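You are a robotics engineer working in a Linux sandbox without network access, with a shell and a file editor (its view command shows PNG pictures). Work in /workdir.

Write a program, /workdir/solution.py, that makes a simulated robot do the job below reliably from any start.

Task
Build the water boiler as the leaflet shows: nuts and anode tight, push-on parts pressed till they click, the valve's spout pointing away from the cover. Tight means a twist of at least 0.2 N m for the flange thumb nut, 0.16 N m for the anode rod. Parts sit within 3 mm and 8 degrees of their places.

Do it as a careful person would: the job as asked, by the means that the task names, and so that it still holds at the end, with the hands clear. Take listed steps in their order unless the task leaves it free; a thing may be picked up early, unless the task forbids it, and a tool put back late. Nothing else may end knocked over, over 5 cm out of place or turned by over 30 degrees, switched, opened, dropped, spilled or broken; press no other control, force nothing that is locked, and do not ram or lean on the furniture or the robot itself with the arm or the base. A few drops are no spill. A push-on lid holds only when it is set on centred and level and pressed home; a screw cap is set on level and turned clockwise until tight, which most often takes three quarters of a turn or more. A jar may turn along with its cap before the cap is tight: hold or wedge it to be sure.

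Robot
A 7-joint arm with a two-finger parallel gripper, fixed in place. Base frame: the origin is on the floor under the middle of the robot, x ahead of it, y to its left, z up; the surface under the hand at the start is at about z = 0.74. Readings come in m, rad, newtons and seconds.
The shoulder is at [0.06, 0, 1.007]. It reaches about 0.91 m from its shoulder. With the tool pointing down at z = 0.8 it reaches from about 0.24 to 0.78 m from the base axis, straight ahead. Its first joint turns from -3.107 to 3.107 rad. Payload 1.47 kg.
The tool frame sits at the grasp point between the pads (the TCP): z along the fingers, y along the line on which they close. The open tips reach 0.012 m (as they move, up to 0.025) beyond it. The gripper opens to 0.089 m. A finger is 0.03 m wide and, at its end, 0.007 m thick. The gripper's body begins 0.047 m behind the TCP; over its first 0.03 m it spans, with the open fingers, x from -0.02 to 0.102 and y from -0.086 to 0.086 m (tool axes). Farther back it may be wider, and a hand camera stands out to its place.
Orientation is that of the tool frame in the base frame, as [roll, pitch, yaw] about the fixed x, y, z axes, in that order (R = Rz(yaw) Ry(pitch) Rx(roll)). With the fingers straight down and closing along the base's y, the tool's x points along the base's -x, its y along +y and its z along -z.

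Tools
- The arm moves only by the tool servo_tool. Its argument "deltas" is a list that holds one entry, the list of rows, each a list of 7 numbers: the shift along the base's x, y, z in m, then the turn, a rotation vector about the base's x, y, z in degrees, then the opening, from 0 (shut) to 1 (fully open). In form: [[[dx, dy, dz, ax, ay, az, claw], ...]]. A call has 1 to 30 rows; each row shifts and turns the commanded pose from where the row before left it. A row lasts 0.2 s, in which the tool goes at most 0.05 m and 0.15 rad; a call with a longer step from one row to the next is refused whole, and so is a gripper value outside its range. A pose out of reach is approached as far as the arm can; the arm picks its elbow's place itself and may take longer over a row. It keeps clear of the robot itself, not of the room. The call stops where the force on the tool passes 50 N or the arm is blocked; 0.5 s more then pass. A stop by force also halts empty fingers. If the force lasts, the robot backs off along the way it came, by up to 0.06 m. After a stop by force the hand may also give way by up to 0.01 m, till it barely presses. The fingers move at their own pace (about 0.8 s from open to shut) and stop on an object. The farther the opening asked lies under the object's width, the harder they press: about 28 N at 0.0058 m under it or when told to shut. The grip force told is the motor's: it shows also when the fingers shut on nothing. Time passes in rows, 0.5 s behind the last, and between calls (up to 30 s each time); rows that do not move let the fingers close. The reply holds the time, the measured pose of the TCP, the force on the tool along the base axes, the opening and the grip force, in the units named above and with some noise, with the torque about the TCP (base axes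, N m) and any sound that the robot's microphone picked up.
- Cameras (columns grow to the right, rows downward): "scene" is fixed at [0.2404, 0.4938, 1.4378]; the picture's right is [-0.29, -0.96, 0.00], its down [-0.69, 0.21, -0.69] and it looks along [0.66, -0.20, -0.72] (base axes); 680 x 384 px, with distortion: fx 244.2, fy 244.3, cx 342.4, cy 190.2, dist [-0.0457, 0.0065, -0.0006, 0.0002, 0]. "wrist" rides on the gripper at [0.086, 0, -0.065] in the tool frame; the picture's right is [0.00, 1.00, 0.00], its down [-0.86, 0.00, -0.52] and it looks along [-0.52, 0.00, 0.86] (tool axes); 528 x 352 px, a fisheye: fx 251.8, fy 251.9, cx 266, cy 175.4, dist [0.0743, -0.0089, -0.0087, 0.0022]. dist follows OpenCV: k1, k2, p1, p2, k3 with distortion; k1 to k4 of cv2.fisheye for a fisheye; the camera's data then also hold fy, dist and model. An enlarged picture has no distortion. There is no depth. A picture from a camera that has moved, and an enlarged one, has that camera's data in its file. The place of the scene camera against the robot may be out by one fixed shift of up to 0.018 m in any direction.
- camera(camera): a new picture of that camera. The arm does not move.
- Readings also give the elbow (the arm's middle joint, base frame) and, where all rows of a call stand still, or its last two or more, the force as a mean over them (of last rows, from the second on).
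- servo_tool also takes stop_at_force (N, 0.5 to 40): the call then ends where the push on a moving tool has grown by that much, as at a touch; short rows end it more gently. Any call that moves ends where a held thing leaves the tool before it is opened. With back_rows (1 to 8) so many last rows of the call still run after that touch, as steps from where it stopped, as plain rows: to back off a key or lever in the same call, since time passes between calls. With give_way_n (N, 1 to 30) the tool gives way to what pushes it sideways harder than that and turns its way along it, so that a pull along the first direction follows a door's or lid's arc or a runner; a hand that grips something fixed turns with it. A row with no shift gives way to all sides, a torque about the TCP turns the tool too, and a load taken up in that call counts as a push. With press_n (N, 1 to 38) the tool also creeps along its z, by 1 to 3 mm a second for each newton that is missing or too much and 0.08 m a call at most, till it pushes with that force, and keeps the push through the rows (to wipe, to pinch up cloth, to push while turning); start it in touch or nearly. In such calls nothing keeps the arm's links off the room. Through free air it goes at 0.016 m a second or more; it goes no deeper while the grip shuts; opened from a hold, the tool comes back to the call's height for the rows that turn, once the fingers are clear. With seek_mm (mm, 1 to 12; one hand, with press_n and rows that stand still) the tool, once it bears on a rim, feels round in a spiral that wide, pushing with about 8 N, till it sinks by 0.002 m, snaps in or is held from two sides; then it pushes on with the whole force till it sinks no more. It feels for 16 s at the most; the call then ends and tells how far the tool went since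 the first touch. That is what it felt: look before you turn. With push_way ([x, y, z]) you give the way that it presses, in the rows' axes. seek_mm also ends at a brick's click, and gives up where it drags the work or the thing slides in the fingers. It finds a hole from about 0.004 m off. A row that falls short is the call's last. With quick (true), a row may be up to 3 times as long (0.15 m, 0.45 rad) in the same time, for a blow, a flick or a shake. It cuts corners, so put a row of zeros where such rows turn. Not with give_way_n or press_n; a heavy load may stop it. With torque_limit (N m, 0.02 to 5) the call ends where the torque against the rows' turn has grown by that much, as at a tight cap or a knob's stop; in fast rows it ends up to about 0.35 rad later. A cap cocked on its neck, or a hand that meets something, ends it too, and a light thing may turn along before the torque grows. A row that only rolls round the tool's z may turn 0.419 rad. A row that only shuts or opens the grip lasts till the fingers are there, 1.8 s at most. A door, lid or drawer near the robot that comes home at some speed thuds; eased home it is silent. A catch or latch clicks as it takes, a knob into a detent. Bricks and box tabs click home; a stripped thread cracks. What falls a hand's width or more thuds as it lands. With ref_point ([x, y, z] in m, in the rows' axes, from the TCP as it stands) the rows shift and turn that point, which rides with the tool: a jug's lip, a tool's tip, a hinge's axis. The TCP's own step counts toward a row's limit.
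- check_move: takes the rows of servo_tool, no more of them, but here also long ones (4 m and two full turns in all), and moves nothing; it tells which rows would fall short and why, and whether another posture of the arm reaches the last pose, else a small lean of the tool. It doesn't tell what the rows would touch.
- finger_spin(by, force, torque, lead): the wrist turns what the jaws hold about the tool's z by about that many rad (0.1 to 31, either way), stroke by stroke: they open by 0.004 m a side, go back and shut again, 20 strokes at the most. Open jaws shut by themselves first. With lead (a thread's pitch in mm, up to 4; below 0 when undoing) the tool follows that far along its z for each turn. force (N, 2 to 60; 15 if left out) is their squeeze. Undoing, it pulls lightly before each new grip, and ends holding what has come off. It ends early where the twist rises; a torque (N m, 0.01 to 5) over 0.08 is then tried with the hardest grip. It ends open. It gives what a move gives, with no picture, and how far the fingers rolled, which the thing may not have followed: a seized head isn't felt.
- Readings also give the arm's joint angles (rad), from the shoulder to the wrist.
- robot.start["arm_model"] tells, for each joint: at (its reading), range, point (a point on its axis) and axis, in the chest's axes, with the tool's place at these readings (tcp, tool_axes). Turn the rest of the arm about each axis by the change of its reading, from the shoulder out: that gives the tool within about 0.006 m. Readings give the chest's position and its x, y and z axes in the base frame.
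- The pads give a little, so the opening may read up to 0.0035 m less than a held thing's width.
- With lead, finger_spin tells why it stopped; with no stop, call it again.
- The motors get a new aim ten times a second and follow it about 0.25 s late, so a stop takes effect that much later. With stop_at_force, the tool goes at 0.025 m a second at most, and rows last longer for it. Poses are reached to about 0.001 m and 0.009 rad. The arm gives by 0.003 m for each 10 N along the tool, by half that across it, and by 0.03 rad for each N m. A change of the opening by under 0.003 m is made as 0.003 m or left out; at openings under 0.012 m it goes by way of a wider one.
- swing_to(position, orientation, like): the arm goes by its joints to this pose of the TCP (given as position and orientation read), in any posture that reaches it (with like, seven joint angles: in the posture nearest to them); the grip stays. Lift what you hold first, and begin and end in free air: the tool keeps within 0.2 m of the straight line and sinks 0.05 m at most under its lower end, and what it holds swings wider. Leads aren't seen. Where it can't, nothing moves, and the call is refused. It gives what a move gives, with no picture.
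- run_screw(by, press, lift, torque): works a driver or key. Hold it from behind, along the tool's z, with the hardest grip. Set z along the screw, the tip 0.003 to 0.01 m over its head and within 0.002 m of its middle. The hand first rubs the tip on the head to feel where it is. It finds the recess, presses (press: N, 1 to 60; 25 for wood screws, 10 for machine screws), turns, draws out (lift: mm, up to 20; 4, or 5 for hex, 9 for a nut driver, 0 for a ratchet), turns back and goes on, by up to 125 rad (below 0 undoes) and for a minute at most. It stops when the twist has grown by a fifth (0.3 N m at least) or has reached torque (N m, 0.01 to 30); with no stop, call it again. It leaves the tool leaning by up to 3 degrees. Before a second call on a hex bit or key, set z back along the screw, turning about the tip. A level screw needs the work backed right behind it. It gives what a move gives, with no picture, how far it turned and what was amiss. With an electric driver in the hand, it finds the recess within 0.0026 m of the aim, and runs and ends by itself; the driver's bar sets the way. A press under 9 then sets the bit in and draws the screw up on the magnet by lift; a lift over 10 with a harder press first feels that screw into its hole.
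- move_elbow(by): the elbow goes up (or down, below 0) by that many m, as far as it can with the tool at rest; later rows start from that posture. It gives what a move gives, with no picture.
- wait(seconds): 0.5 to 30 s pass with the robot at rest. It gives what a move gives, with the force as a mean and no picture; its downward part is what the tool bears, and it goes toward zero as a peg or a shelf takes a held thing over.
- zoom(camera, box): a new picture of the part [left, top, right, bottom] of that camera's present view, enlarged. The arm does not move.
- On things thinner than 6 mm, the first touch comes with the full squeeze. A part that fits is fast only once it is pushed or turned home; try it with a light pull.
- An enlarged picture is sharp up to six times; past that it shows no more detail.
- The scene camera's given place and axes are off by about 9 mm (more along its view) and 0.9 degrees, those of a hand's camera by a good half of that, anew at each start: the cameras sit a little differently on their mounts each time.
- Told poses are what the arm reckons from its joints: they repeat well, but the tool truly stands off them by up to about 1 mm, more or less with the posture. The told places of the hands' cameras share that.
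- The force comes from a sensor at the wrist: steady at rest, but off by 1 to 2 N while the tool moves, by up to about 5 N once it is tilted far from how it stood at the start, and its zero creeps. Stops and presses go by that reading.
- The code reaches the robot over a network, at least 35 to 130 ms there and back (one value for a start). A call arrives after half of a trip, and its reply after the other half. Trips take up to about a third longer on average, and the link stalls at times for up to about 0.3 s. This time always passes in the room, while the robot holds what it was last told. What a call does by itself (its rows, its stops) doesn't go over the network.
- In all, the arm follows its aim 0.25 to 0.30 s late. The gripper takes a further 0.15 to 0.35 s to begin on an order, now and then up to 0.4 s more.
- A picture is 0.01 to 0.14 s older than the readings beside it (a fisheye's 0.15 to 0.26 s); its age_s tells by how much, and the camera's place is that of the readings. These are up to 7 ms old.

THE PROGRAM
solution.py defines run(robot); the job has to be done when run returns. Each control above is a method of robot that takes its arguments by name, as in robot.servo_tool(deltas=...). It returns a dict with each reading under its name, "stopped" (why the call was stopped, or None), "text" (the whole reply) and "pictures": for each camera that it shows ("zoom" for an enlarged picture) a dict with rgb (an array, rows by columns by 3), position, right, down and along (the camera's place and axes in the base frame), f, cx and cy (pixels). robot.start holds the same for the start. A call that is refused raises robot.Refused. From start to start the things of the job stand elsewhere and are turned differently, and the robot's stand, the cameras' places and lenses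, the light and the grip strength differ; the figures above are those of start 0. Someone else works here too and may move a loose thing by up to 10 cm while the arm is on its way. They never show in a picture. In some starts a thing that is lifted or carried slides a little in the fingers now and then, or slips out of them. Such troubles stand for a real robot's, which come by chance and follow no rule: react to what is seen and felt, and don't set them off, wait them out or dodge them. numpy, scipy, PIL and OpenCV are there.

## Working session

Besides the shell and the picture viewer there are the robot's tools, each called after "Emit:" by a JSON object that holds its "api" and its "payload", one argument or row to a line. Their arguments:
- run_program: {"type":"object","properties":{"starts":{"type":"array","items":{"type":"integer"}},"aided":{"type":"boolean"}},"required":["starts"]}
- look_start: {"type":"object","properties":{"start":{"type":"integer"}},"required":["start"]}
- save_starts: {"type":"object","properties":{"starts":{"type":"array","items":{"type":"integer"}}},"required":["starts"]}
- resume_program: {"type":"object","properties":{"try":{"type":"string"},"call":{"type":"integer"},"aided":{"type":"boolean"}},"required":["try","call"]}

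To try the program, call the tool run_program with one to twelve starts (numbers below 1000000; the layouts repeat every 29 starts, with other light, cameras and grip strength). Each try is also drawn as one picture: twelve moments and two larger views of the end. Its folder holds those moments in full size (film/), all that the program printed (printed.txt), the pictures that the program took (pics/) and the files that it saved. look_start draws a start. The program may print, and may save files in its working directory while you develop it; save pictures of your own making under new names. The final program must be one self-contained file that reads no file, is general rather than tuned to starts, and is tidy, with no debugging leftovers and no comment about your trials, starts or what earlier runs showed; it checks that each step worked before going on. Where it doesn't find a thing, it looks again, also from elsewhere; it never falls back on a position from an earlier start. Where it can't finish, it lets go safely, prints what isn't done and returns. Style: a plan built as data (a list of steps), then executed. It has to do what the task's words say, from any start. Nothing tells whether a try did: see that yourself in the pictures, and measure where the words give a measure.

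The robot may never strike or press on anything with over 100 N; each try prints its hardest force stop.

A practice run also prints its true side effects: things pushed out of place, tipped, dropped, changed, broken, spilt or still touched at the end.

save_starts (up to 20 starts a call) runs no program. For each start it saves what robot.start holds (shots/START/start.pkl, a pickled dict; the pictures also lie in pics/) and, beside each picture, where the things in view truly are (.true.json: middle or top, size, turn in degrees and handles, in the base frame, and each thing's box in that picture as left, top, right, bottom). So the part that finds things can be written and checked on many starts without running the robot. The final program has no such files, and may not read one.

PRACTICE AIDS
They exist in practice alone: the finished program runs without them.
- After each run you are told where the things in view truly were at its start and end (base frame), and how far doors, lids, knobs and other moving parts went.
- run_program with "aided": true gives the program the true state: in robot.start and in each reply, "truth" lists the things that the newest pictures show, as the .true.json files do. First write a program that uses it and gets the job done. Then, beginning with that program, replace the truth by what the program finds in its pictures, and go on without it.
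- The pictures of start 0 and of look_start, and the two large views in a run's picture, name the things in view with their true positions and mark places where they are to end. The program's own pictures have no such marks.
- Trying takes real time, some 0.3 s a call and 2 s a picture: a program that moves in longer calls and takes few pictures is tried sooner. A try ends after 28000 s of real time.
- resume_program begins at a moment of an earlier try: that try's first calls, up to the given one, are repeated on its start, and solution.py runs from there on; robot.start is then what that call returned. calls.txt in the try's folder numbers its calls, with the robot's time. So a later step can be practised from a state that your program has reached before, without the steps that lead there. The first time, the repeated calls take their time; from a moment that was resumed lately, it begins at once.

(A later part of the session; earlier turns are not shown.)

View /workdir/v/a.png

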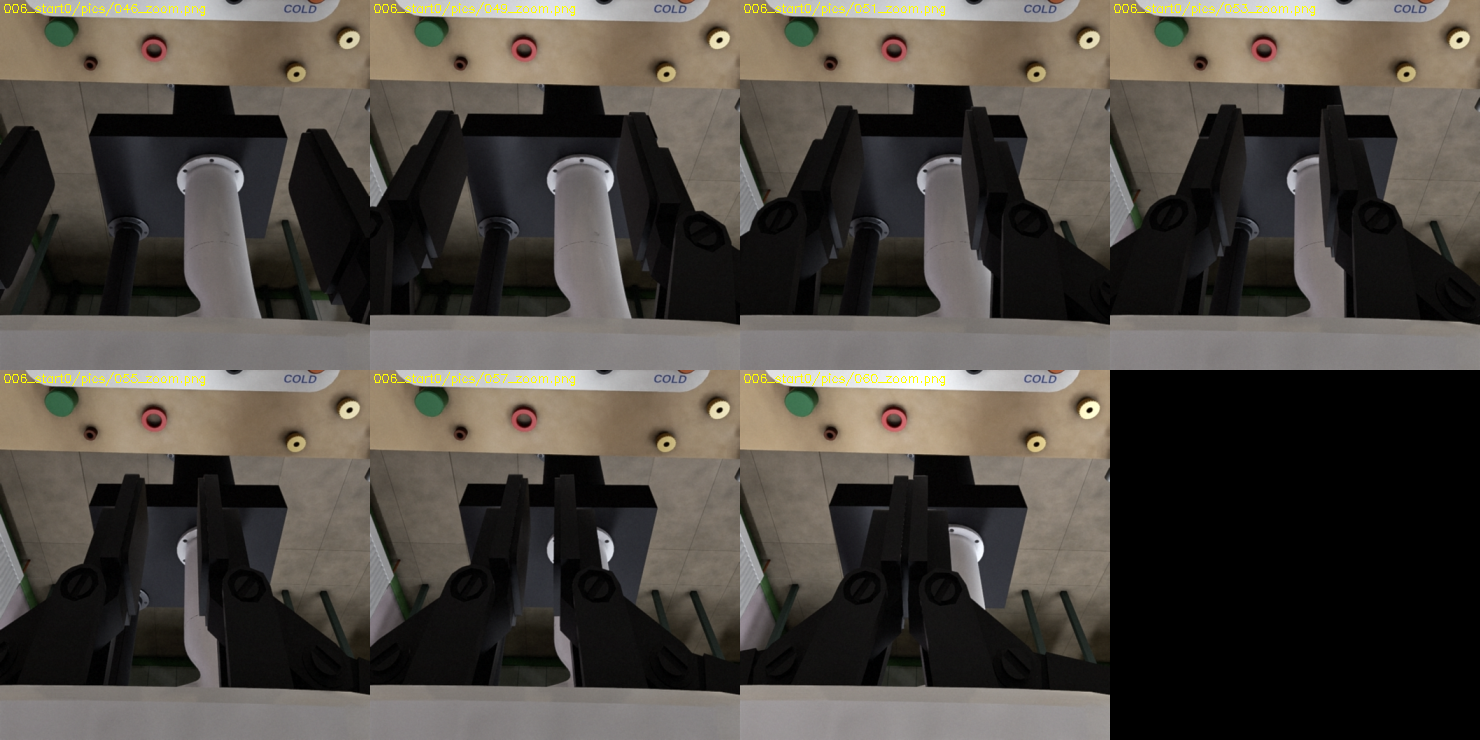

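Emit:
{"api": "run_program", "payload": {
  "starts": [0],
  "aided": true
}}

```text
start 0: the program ran to its end; ended at 96 s after 88 calls; force stops 0; side effects: none; picture: runs/007_start0/film.png
truly, at the start (base frame, m): boiler tank middle [0.505, 0.05, 0.812], turned -91.0 degrees; flange gasket middle [0.679, -0.133, 0.746], turned -87.0 degrees; heating element middle [0.356, -0.414, 0.794], turned -85.0 degrees; insulating bush middle [0.342, 0.352, 0.746], turned -173.0 degrees; insulating bush middle [0.531, 0.25, 0.746], turned 11.0 degrees; insulating bush middle [0.414, 0.47, 0.746], turned 83.0 degrees; insulating bush middle [0.309, 0.188, 0.746], turned -112.0 degrees; red pipe collar middle [0.334, 0.093, 0.745], turned 51.0 degrees; blue pipe collar middle [0.533, 0.489, 0.745], turned -131.0 degrees; flange thumb nut middle [0.298, -0.116, 0.747], turned 12.0 degrees; flange thumb nut middle [0.354, -0.178, 0.747], turned -82.0 degrees; flange thumb nut middle [0.65, -0.362, 0.747], turned 51.0 degrees; rod thermostat middle [0.651, -0.004, 0.759], turned 74.0 degrees; terminal cover middle [0.729, 0.37, 0.779], turned 119.0 degrees; thermostat knob middle [0.595, 0.521, 0.749], turned -94.0 degrees; anode rod middle [0.269, -0.249, 0.749], turned -129.0 degrees
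truly, at the end (base frame, m): boiler tank middle [0.505, 0.05, 0.812], turned -91.0 degrees; flange gasket middle [0.679, -0.133, 0.746], turned -87.0 degrees; heating element middle [0.356, -0.414, 0.794], turned -85.0 degrees; insulating bush middle [0.342, 0.352, 0.746], turned -173.0 degrees; insulating bush middle [0.531, 0.25, 0.746], turned 11.0 degrees; insulating bush middle [0.414, 0.47, 0.746], turned 83.0 degrees; insulating bush middle [0.309, 0.188, 0.746], turned -112.0 degrees; red pipe collar middle [0.334, 0.093, 0.745], turned 51.0 degrees; blue pipe collar middle [0.533, 0.489, 0.745], turned -131.0 degrees; terminal cover middle [0.729, 0.37, 0.779], turned 119.0 degrees; thermostat knob middle [0.595, 0.521, 0.749], turned -94.0 degrees; anode cap middle [0.365, 0.217, 0.753], turned 92.0 degrees; safety valve middle [0.447, 0.375, 0.752], turned 174.0 degrees; pipe end cap middle [0.398, 0.518, 0.753], turned 156.0 degrees; insulating tape middle [0.902, 0.625, 0.749], turned -91.0 degrees
] {'f': 1309.9, 'cx': 266.7, 'cy': 804.2}
[('insulating bush', [0.309, 0.188, 0.746], [0.018, 0.018, 0.012], -112.0, 0)]
pic 18 bush [np.float64(221.1), np.float64(132.4), np.float64(309.1), np.float64(220.4)] {'f': 1486.0, 'cx': 269.3, 'cy': 257.6}
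[('insulating bush', [0.309, 0.188, 0.746], [0.018, 0.018, 0.012], -112.0, 0)]
pic 19 green [np.float64(220.9), np.float64(34.3), np.float64(308.9), np.float64(122.3)] {'f': 1308.4, 'cx': 270.2, 'cy': 807.1}
[]
pic 20 green [np.float64(221.5), np.float64(132.1), np.float64(309.5), np.float64(220.1)] {'f': 1486.0, 'cx': 267.0, 'cy': 259.5}
[]
pic 21 valve [np.float64(209.0), np.float64(21.0), np.float64(323.4), np.float64(135.4)] {'f': 992.0, 'cx': 262.8, 'cy': 686.4}
[]
pic 22 valve [np.float64(208.3), np.float64(119.2), np.float64(322.4), np.float64(233.3)] {'f': 1133.2, 'cx': 267.1, 'cy': 259.7}
[]
pic 23 white [np.float64(220.9), np.float64(33.3), np.float64(308.9), np.float64(121.3)] {'f': 1305.2, 'cx': 270.2, 'cy': 811.5}
[]
pic 24 white [np.float64(221.5), np.float64(131.3), np.float64(309.5), np.float64(219.3)] {'f': 1486.0, 'cx': 267.0, 'cy': 264.5}
[]
no ik [0.68540722 0.49548624 0.9233203 ]
pic 25 knob [np.float64(40.3), np.float64(88.2), np.float64(128.3), np.float64(176.2)] {'f': 859.1, 'cx': 1038.2, 'cy': 462.7}
[('thermostat knob', [0.595, 0.521, 0.749], [0.034, 0.034, 0.018], -94.0, 0)]
no ik [0.59642028 0.50184455 0.91344802]
pic 26 knob [np.float64(40.3), np.float64(88.2), np.float64(128.3), np.float64(176.2)] {'f': 859.1, 'cx': 1038.2, 'cy': 462.7}
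[('thermostat knob', [0.595, 0.521, 0.749], [0.034, 0.034, 0.018], -94.0, 0)]
no ik [0.62412927 0.46619926 0.9183203 ]
pic 27 blue [np.float64(92.5), np.float64(72.5), np.float64(180.5), np.float64(160.5)] {'f': 1088.8, 'cx': 909.3, 'cy': 566.6}
[('blue pipe collar', [0.533, 0.489, 0.745], [0.036, 0.036, 0.011], -131.0, 0)]
pic 28 blue [np.float64(221.6), np.float64(131.9), np.float64(309.6), np.float64(219.9)] {'f': 1486.0, 'cx': 266.3, 'cy': 260.9}
[('blue pipe collar', [0.533, 0.489, 0.745], [0.036, 0.036, 0.011], -131.0, 0)]
no ik [0.81299716 0.31942043 1.00310841]
pic 29 cover [0, 0, np.float64(158.1), np.float64(145.8)] {'f': 261.3, 'cx': 560.1, 'cy': 560.1}
[('terminal cover', [0.729, 0.37, 0.779], [0.126, 0.126, 0.078], 119.0, 0)]
no ik [0.72255588 0.3370157  0.99076617]
pic 30 cover [0, 0, np.float64(158.1), np.float64(145.8)] {'f': 261.3, 'cx': 560.1, 'cy': 560.1}
[('terminal cover', [0.729, 0.37, 0.779], [0.126, 0.126, 0.078], 119.0, 0)]
```

```bash
cd /workdir; head -34 runs/007_start0/printed.txt | cut -c1-130; ./m.sh 007 4 0.9 1 12
```

```text
zero [0.4499 0.0504 1.0496] [-3.138, 0.0, 0.003]
zero [0.4499 0.0503 1.0496] [-3.138, 0.0, 0.002]
zero [0.4499 0.0503 1.0496] [-3.138, 0.0, 0.002]
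zero [0.4499 0.0503 1.0496] [-3.138, 0.0, 0.002]
dx 0.0001 [0.4499 0.0503 1.0496] [-3.138, 0.0, 0.002] [ 0.079 -0.291  0.04   2.103  0.016  1.33   0.112]
dx 0.0001 [0.4499 0.0503 1.0496] [-3.138, 0.0, 0.002] [ 0.079 -0.291  0.04   2.103  0.016  1.33   0.112]
dx 0.0001 [0.4499 0.0503 1.0496] [-3.138, 0.0, 0.002] [ 0.079 -0.291  0.04   2.103  0.016  1.33   0.112]
dx 0.0001 [0.4499 0.0503 1.0496] [-3.138, 0.0, 0.002] [ 0.079 -0.291  0.04   2.103  0.016  1.33   0.112]
dx 0.0001 [0.4511 0.0501 1.0492] [-3.138, 0.002, 0.003] [ 0.079 -0.288  0.04   2.1    0.016  1.33   0.11 ]
dx 0.0001 [0.4511 0.05   1.0495] [-3.138, 0.0, 0.002] [ 0.079 -0.288  0.04   2.1    0.016  1.33   0.11 ]
dx 0.0001 [0.4511 0.05   1.0495] [-3.138, 0.002, 0.002] [ 0.079 -0.288  0.04   2.1    0.016  1.33   0.11 ]
dx 0.0001 [0.4511 0.05   1.0495] [-3.138, 0.002, 0.003] [ 0.079 -0.288  0.04   2.1    0.016  1.33   0.11 ]
dx 0.0003 [0.4511 0.05   1.0495] [-3.138, 0.002, 0.002] [ 0.079 -0.288  0.04   2.1    0.016  1.33   0.11 ]
dx 0.0003 [0.4511 0.05   1.0495] [-3.138, 0.002, 0.002] [ 0.079 -0.288  0.04   2.1    0.016  1.33   0.11 ]
dx 0.0003 [0.4519 0.0493 1.0495] [-3.138, 0.002, 0.002] [ 0.079 -0.284  0.04   2.096  0.016  1.33   0.11 ]
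dx 0.0003 [0.4519 0.0494 1.0496] [-3.138, 0.002, 0.003] [ 0.079 -0.284  0.04   2.096  0.016  1.33   0.11 ]
dx 0.0003 [0.4519 0.0494 1.0496] [-3.138, 0.002, 0.003] [ 0.079 -0.284  0.04   2.096  0.016  1.33   0.11 ]
dx 0.0003 [0.4519 0.0494 1.0496] [-3.138, 0.002, 0.002] [ 0.079 -0.284  0.04   2.096  0.016  1.33   0.11 ]
dx 0.0003 [0.453  0.0494 1.0496] [-3.138, 0.002, 0.002] [ 0.079 -0.283  0.038  2.094  0.016  1.33   0.108]
dx 0.0003 [0.4529 0.0494 1.0497] [-3.138, 0.002, 0.002] [ 0.079 -0.283  0.038  2.094  0.016  1.33   0.108]
dx 0.001 [0.454  0.0501 1.0497] [-3.138, 0.002, 0.003] [ 0.079 -0.278  0.04   2.089  0.016  1.33   0.11 ]
dx 0.001 [0.455  0.05   1.0497] [-3.138, 0.0, 0.002] [ 0.079 -0.274  0.04   2.087  0.016  1.33   0.11 ]
dx 0.001 [0.4561 0.0495 1.0499] [-3.138, 0.0, 0.002] [ 0.077 -0.271  0.038  2.084  0.016  1.33   0.108]
dx 0.001 [0.4574 0.0503 1.0497] [-3.138, 0.002, 0.003] [ 0.079 -0.267  0.04   2.079  0.016  1.328  0.11 ]
dx 0.001 [0.4585 0.0498 1.0499] [-3.138, 0.002, 0.002] [ 0.077 -0.264  0.038  2.077  0.016  1.328  0.108]
dx 0.001 [0.4593 0.0495 1.0496] [-3.138, 0.002, 0.002] [ 0.077 -0.26   0.038  2.073  0.014  1.328  0.108]
dx 0.001 [0.4607 0.0502 1.0494] [-3.138, 0.002, 0.003] [ 0.077 -0.255  0.04   2.07   0.014  1.328  0.11 ]
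dx 0.001 [0.4609 0.0501 1.0497] [-3.138, 0.0, 0.003] [ 0.077 -0.255  0.04   2.068  0.014  1.328  0.11 ]
rx [0.4617 0.0498 1.0496] [-3.138, 0.002, 0.002]
rx [0.4617 0.0498 1.0496] [-3.138, 0.002, 0.002]
rx [0.4617 0.0498 1.0496] [-3.138, 0.002, 0.003]
rx [0.4617 0.0498 1.0496] [-3.138, 0.002, 0.002]
rx [0.4617 0.0498 1.0496] [-3.138, 0.002, 0.002]
rx [0.4617 0.0497 1.0497] [-3.13, -0.002, 0.002]
```

View /workdir/v/a.png

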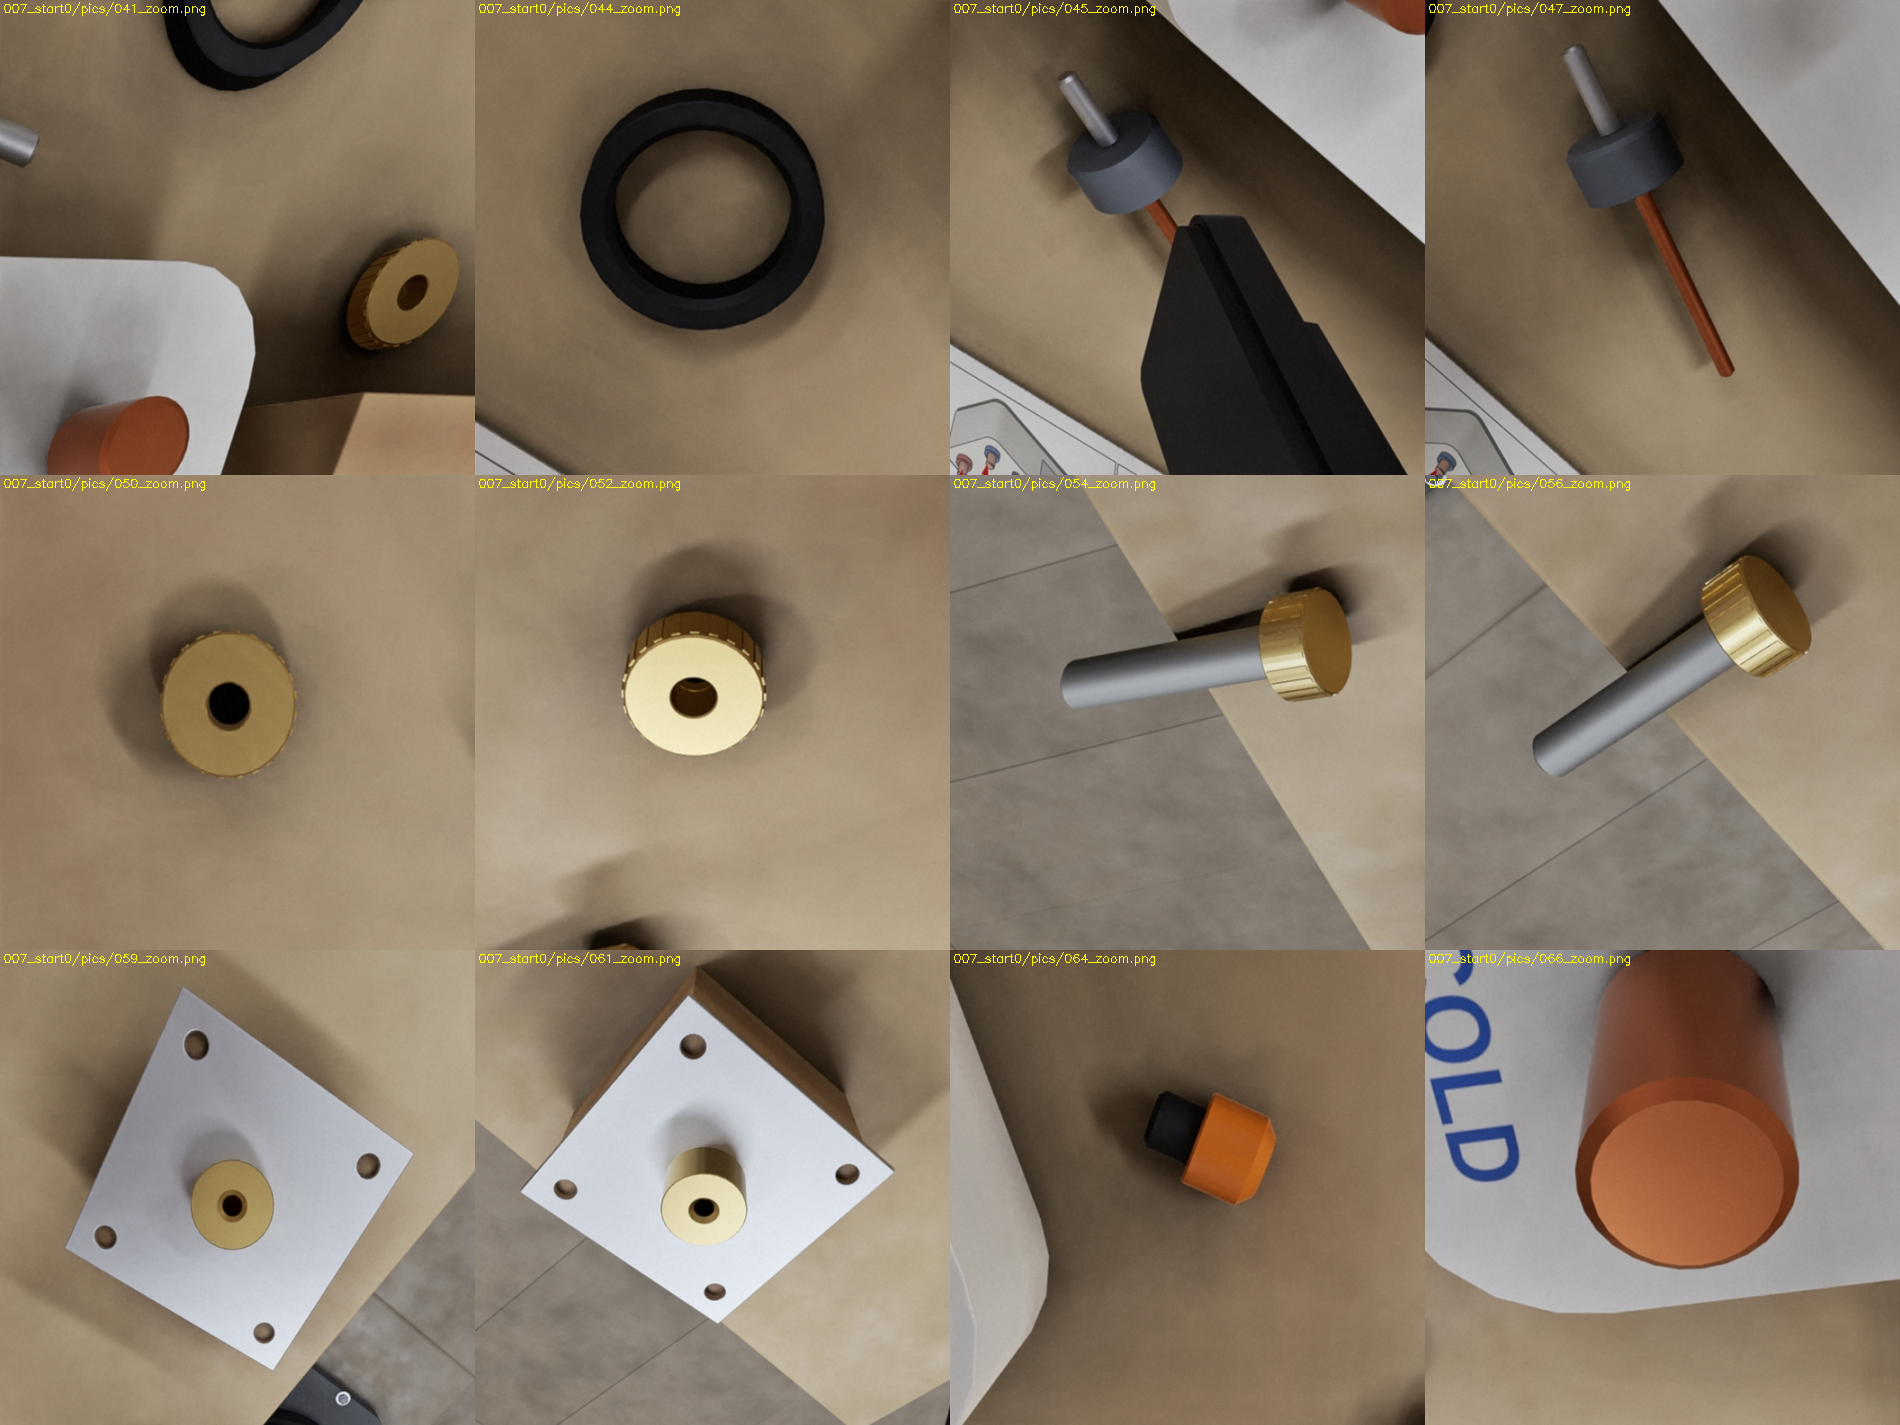

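```bash
cd /workdir; ./m.sh 007 5 0.75 13 30
```

```text
(no output)
```

View /workdir/v/a.png

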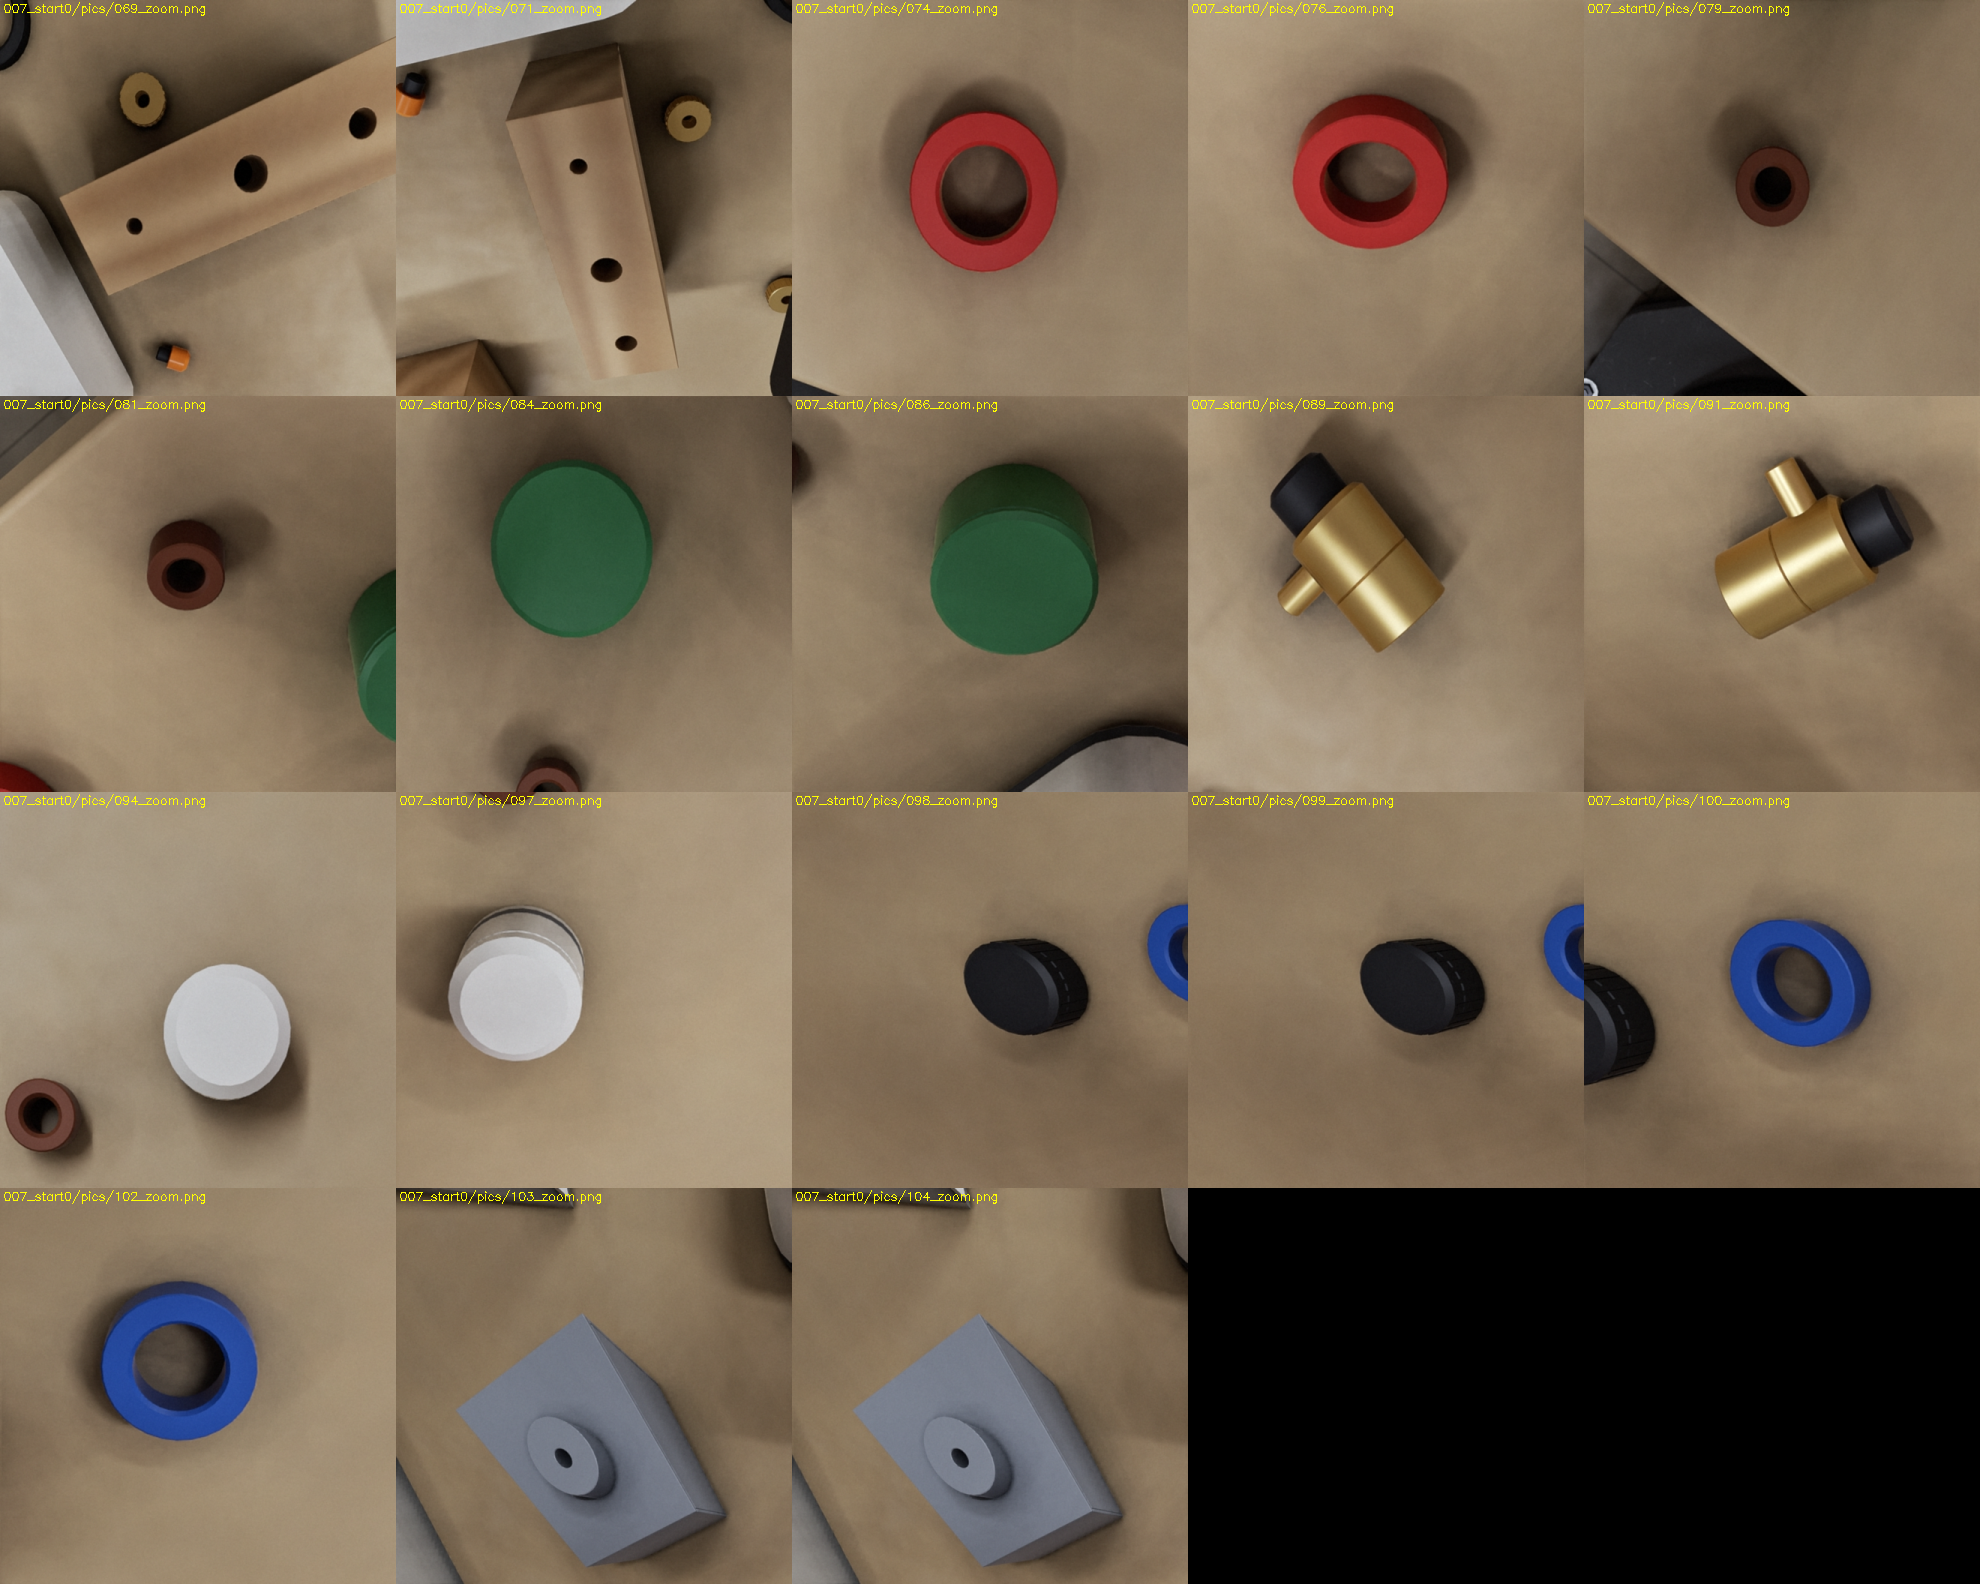

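```bash
cd /workdir
cat > ex/e3.py <<'E'
def run(robot):
    a=Arm(robot); D=np.radians
    s=robot.start['pictures']['scene']; C=s['position']
    P=np.array([0.52,0.05,1.12]); d=unit(P+[0,0,.1]-C); az=np.arctan2(d[1],d[0]); el=np.arcsin(-d[2]); out=[]
    def shot(half=.2):
        X=np.array([s['right'],s['down'],s['along']])@(a.p-a.R[:,2]*(half-.05)-C); u=X[:2]/X[2]*s['f']+[s['cx'],s['cy']]; h=half/X[2]*s['f']
        r=robot.zoom(camera='scene',box=[float(max(0,u[0]-h)),float(max(0,u[1]-h)),float(min(680,u[0]+h)),float(min(384,u[1]+h))]); out.append((r['pictures']['zoom'],a.p,a.R,a.w,a.q))
    R0=down(az,-el)
    for k,roll in enumerate([0,90,180,-90]):
        a.swing(P,R0@rz(D(roll))); 
        if k==2: a.grip(.03)
        a.rows([[0,0,0,0,0,0,a.claw]]); shot(.13)
    shot(.25)
    pickle.dump(out,open('hand.pkl','wb'))
E
cat ex/base.py ex/e3.py > solution.py
```

```text
(no output)
```

Emit:
{"api": "run_program", "payload": {
  "starts": [0],
  "aided": true
}}

```text
start 0: the program ran to its end; ended at 19 s after 14 calls; force stops 0; side effects: none; picture: runs/008_start0/film.png
truly, at the start (base frame, m): boiler tank middle [0.505, 0.05, 0.812], turned -91.0 degrees; flange gasket middle [0.679, -0.133, 0.746], turned -87.0 degrees; heating element middle [0.356, -0.414, 0.794], turned -85.0 degrees; insulating bush middle [0.342, 0.352, 0.746], turned -173.0 degrees; insulating bush middle [0.531, 0.25, 0.746], turned 11.0 degrees; insulating bush middle [0.414, 0.47, 0.746], turned 83.0 degrees; insulating bush middle [0.309, 0.188, 0.746], turned -112.0 degrees; red pipe collar middle [0.334, 0.093, 0.745], turned 51.0 degrees; blue pipe collar middle [0.533, 0.489, 0.745], turned -131.0 degrees; flange thumb nut middle [0.298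, -0.116, 0.747], turned 12.0 degrees; flange thumb nut middle [0.354, -0.178, 0.747], turned -82.0 degrees; flange thumb nut middle [0.65, -0.362, 0.747], turned 51.0 degrees; rod thermostat middle [0.651, -0.004, 0.759], turned 74.0 degrees; terminal cover middle [0.729, 0.37, 0.779], turned 119.0 degrees; thermostat knob middle [0.595, 0.521, 0.749], turned -94.0 degrees; anode rod middle [0.269, -0.249, 0.749], turned -129.0 degrees
truly, at the end (base frame, m): boiler tank middle [0.505, 0.05, 0.812], turned -91.0 degrees; flange gasket middle [0.679, -0.133, 0.746], turned -87.0 degrees; heating element middle [0.356, -0.414, 0.794], turned -85.0 degrees; insulating bush middle [0.342, 0.352, 0.746], turned -173.0 degrees; insulating bush middle [0.531, 0.25, 0.746], turned 11.0 degrees; insulating bush middle [0.414, 0.47, 0.746], turned 83.0 degrees; insulating bush middle [0.309, 0.188, 0.746], turned -112.0 degrees; red pipe collar middle [0.334, 0.093, 0.745], turned 51.0 degrees; blue pipe collar middle [0.533, 0.489, 0.745], turned -131.0 degrees; flange thumb nut middle [0.298, -0.116, 0.747], turned 12.0 degrees; flange thumb nut middle [0.6, -0.201, 0.747], turned 171.0 degrees; flange thumb nut middle [0.354, -0.178, 0.747], turned -82.0 degrees; flange thumb nut middle [0.65, -0.362, 0.747], turned 51.0 degrees; rod thermostat middle [0.651, -0.004, 0.759], turned 74.0 degrees; terminal cover middle [0.729, 0.37, 0.779], turned 119.0 degrees; thermostat knob middle [0.595, 0.521, 0.749], turned -94.0 degrees
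```

```bash
cd /workdir; ls runs/008_start0; cat > ex/hand.py <<'E'
import pickle,numpy as np,cv2
from mont import mont
out=pickle.load(open('runs/008_start0/hand.pkl','rb')); ims=[]
for k,(p,t,R,w,q) in enumerate(out):
    A=np.array([p['right'],p['down'],p['along']]); im=p['rgb'][...,::-1].copy()
    ax=1 if k in(0,2) else 0
    # resample onto the tool's plane
    a=np.arange(-.15,.15,.0006); z=np.arange(-.33,.05,.0006); G=np.zeros((len(z),len(a),3)); G[...,ax]=a[None]; G[...,2]=z[:,None]
    X=(G@R.T+t-p['position'])@A.T; u=(X[...,:2]/X[...,2:]*p['f']+[p['cx'],p['cy']]).astype('f4')
    o=cv2.remap(im,u[...,0],u[...,1],1); o=(255*(o/255.)**.6).astype('u1')
    for v in np.arange(-150,151,50): cv2.line(o,(int((v/1000+.15)/.0006),0),(int((v/1000+.15)/.0006),700),(0,255,0),1); cv2.putText(o,str(v),(int((v/1000+.15)/.0006),30),0,.4,(0,0,255))
    for v in np.arange(-300,51,50): cv2.line(o,(0,int((v/1000+.33)/.0006)),(700,int((v/1000+.33)/.0006)),(0,255,0),1); cv2.putText(o,str(v),(0,int((v/1000+.33)/.0006)),0,.4,(0,0,255))
    ims.append(o)
mont([ims[i] for i in(0,1,2,4)],'v/a.png',4,1)
E
PYTHONPATH=. python3 ex/hand.py
```

```text
calls.txt
film
film.png
hand.pkl
pics
printed.txt
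solution.pyTraceback (most recent call last):
  File "/workdir/ex/hand.py", line 1, in <module>
    import pickle,numpy as np,cv2
ModuleNotFoundError: No module named 'cv2'
```

View /workdir/v/a.png

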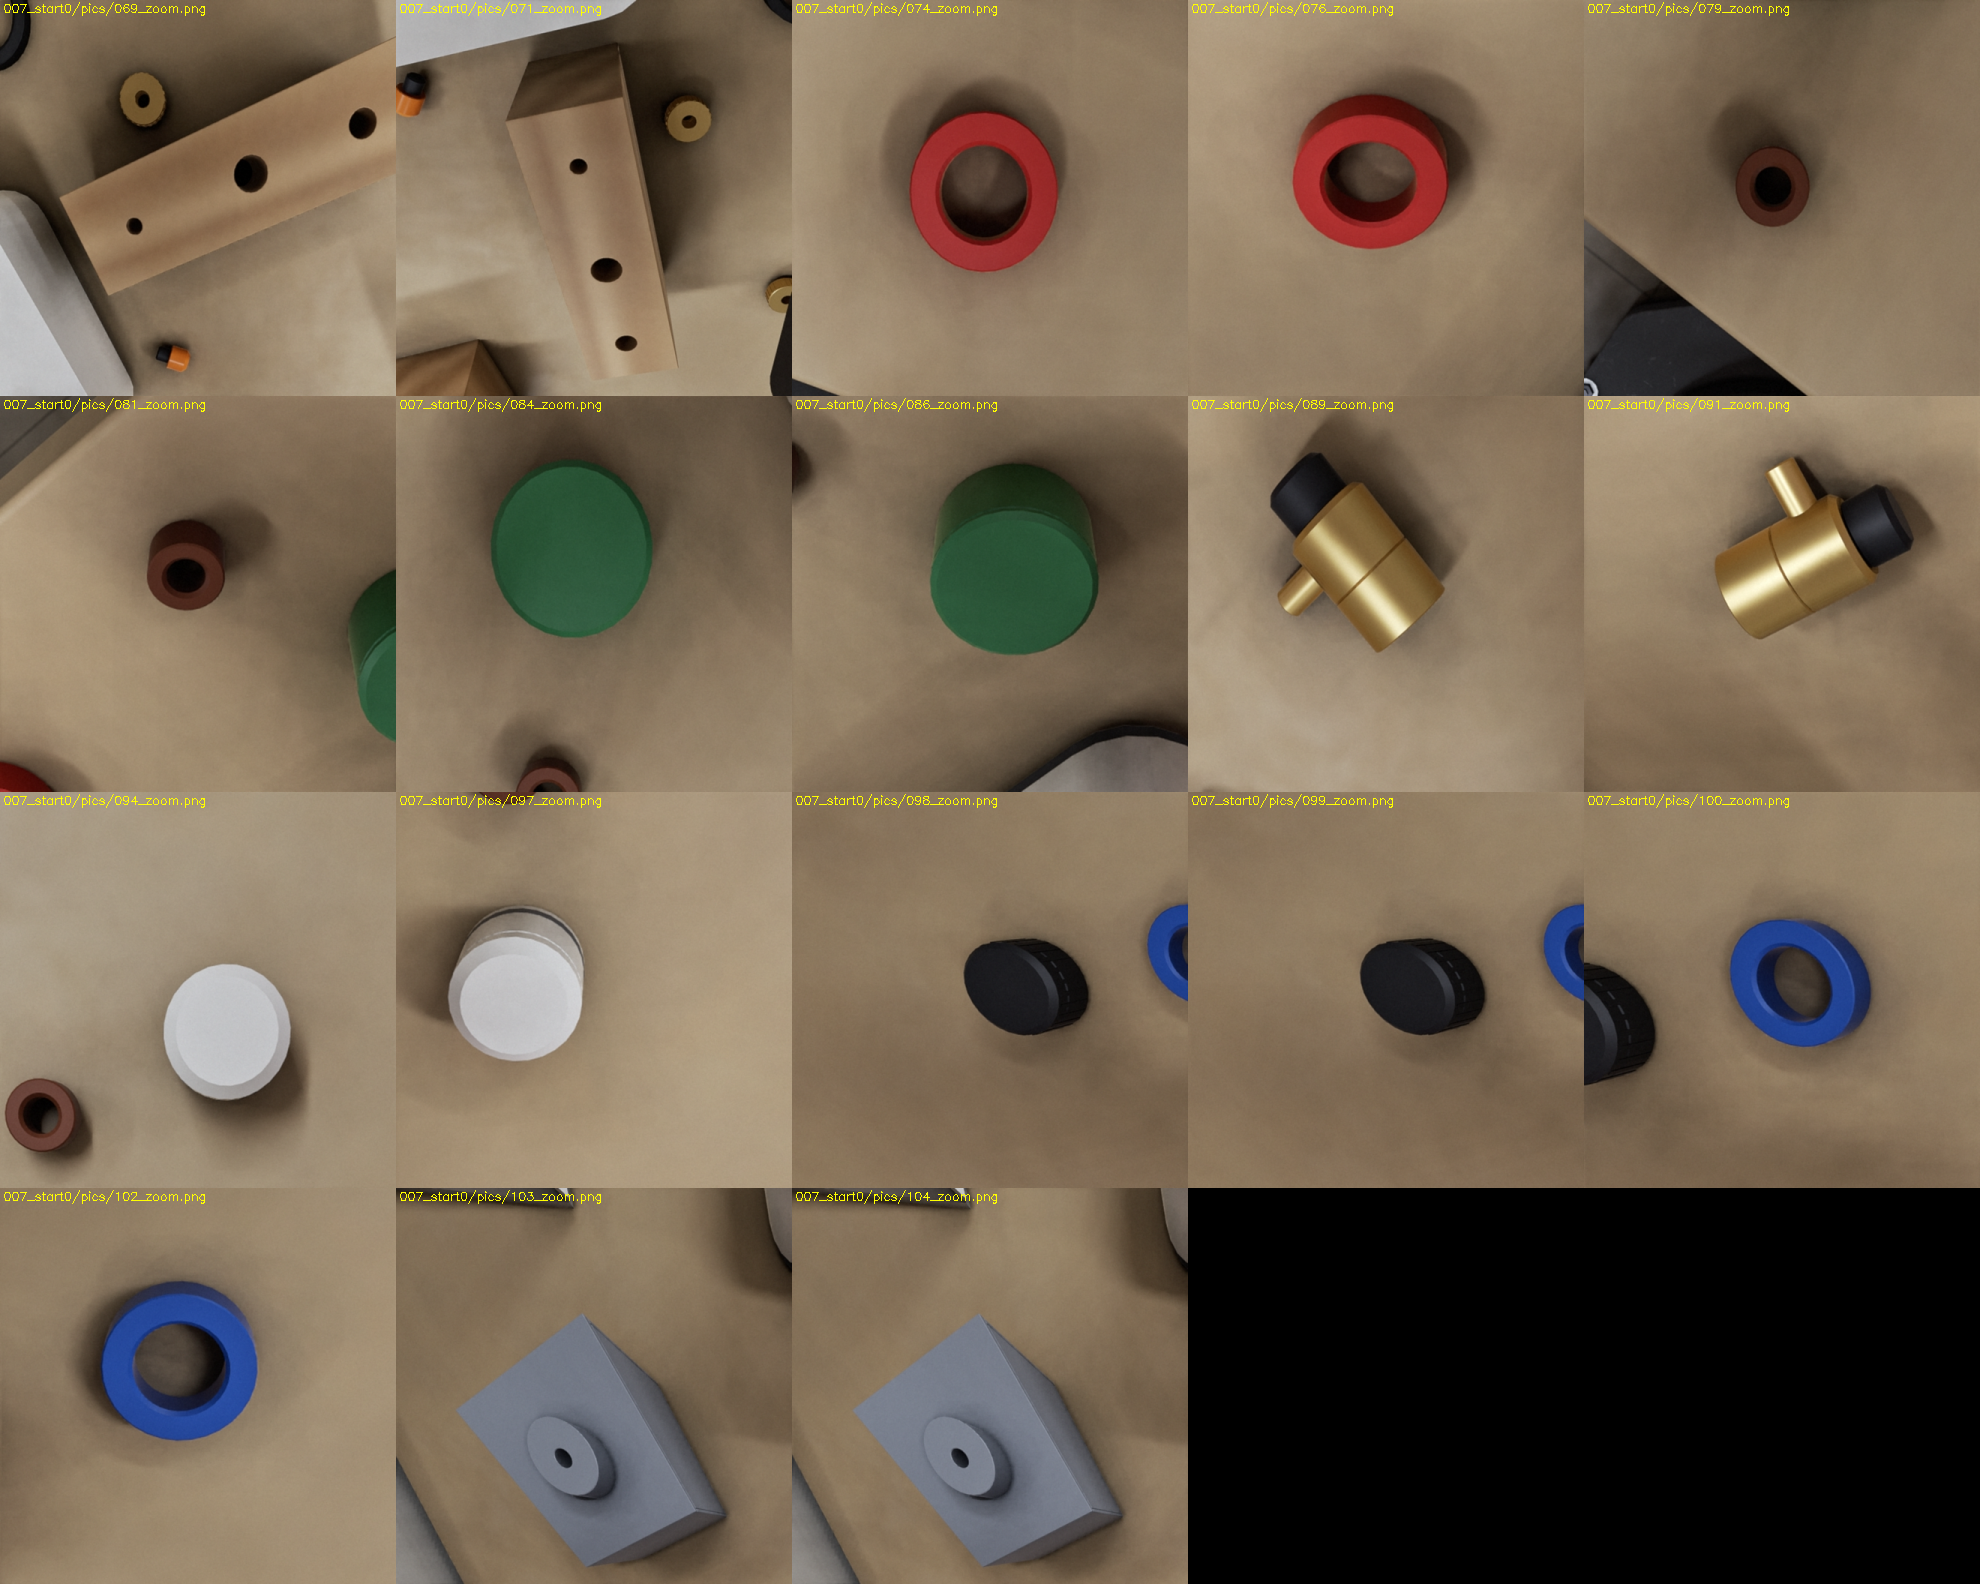

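```bash
cd /workdir; rm -f v/*.png; sed -i '1i import sys; sys.path.insert(0,"/workdir")' ex/hand.py; python3 ex/hand.py; ls v
```

```text
a.png
```

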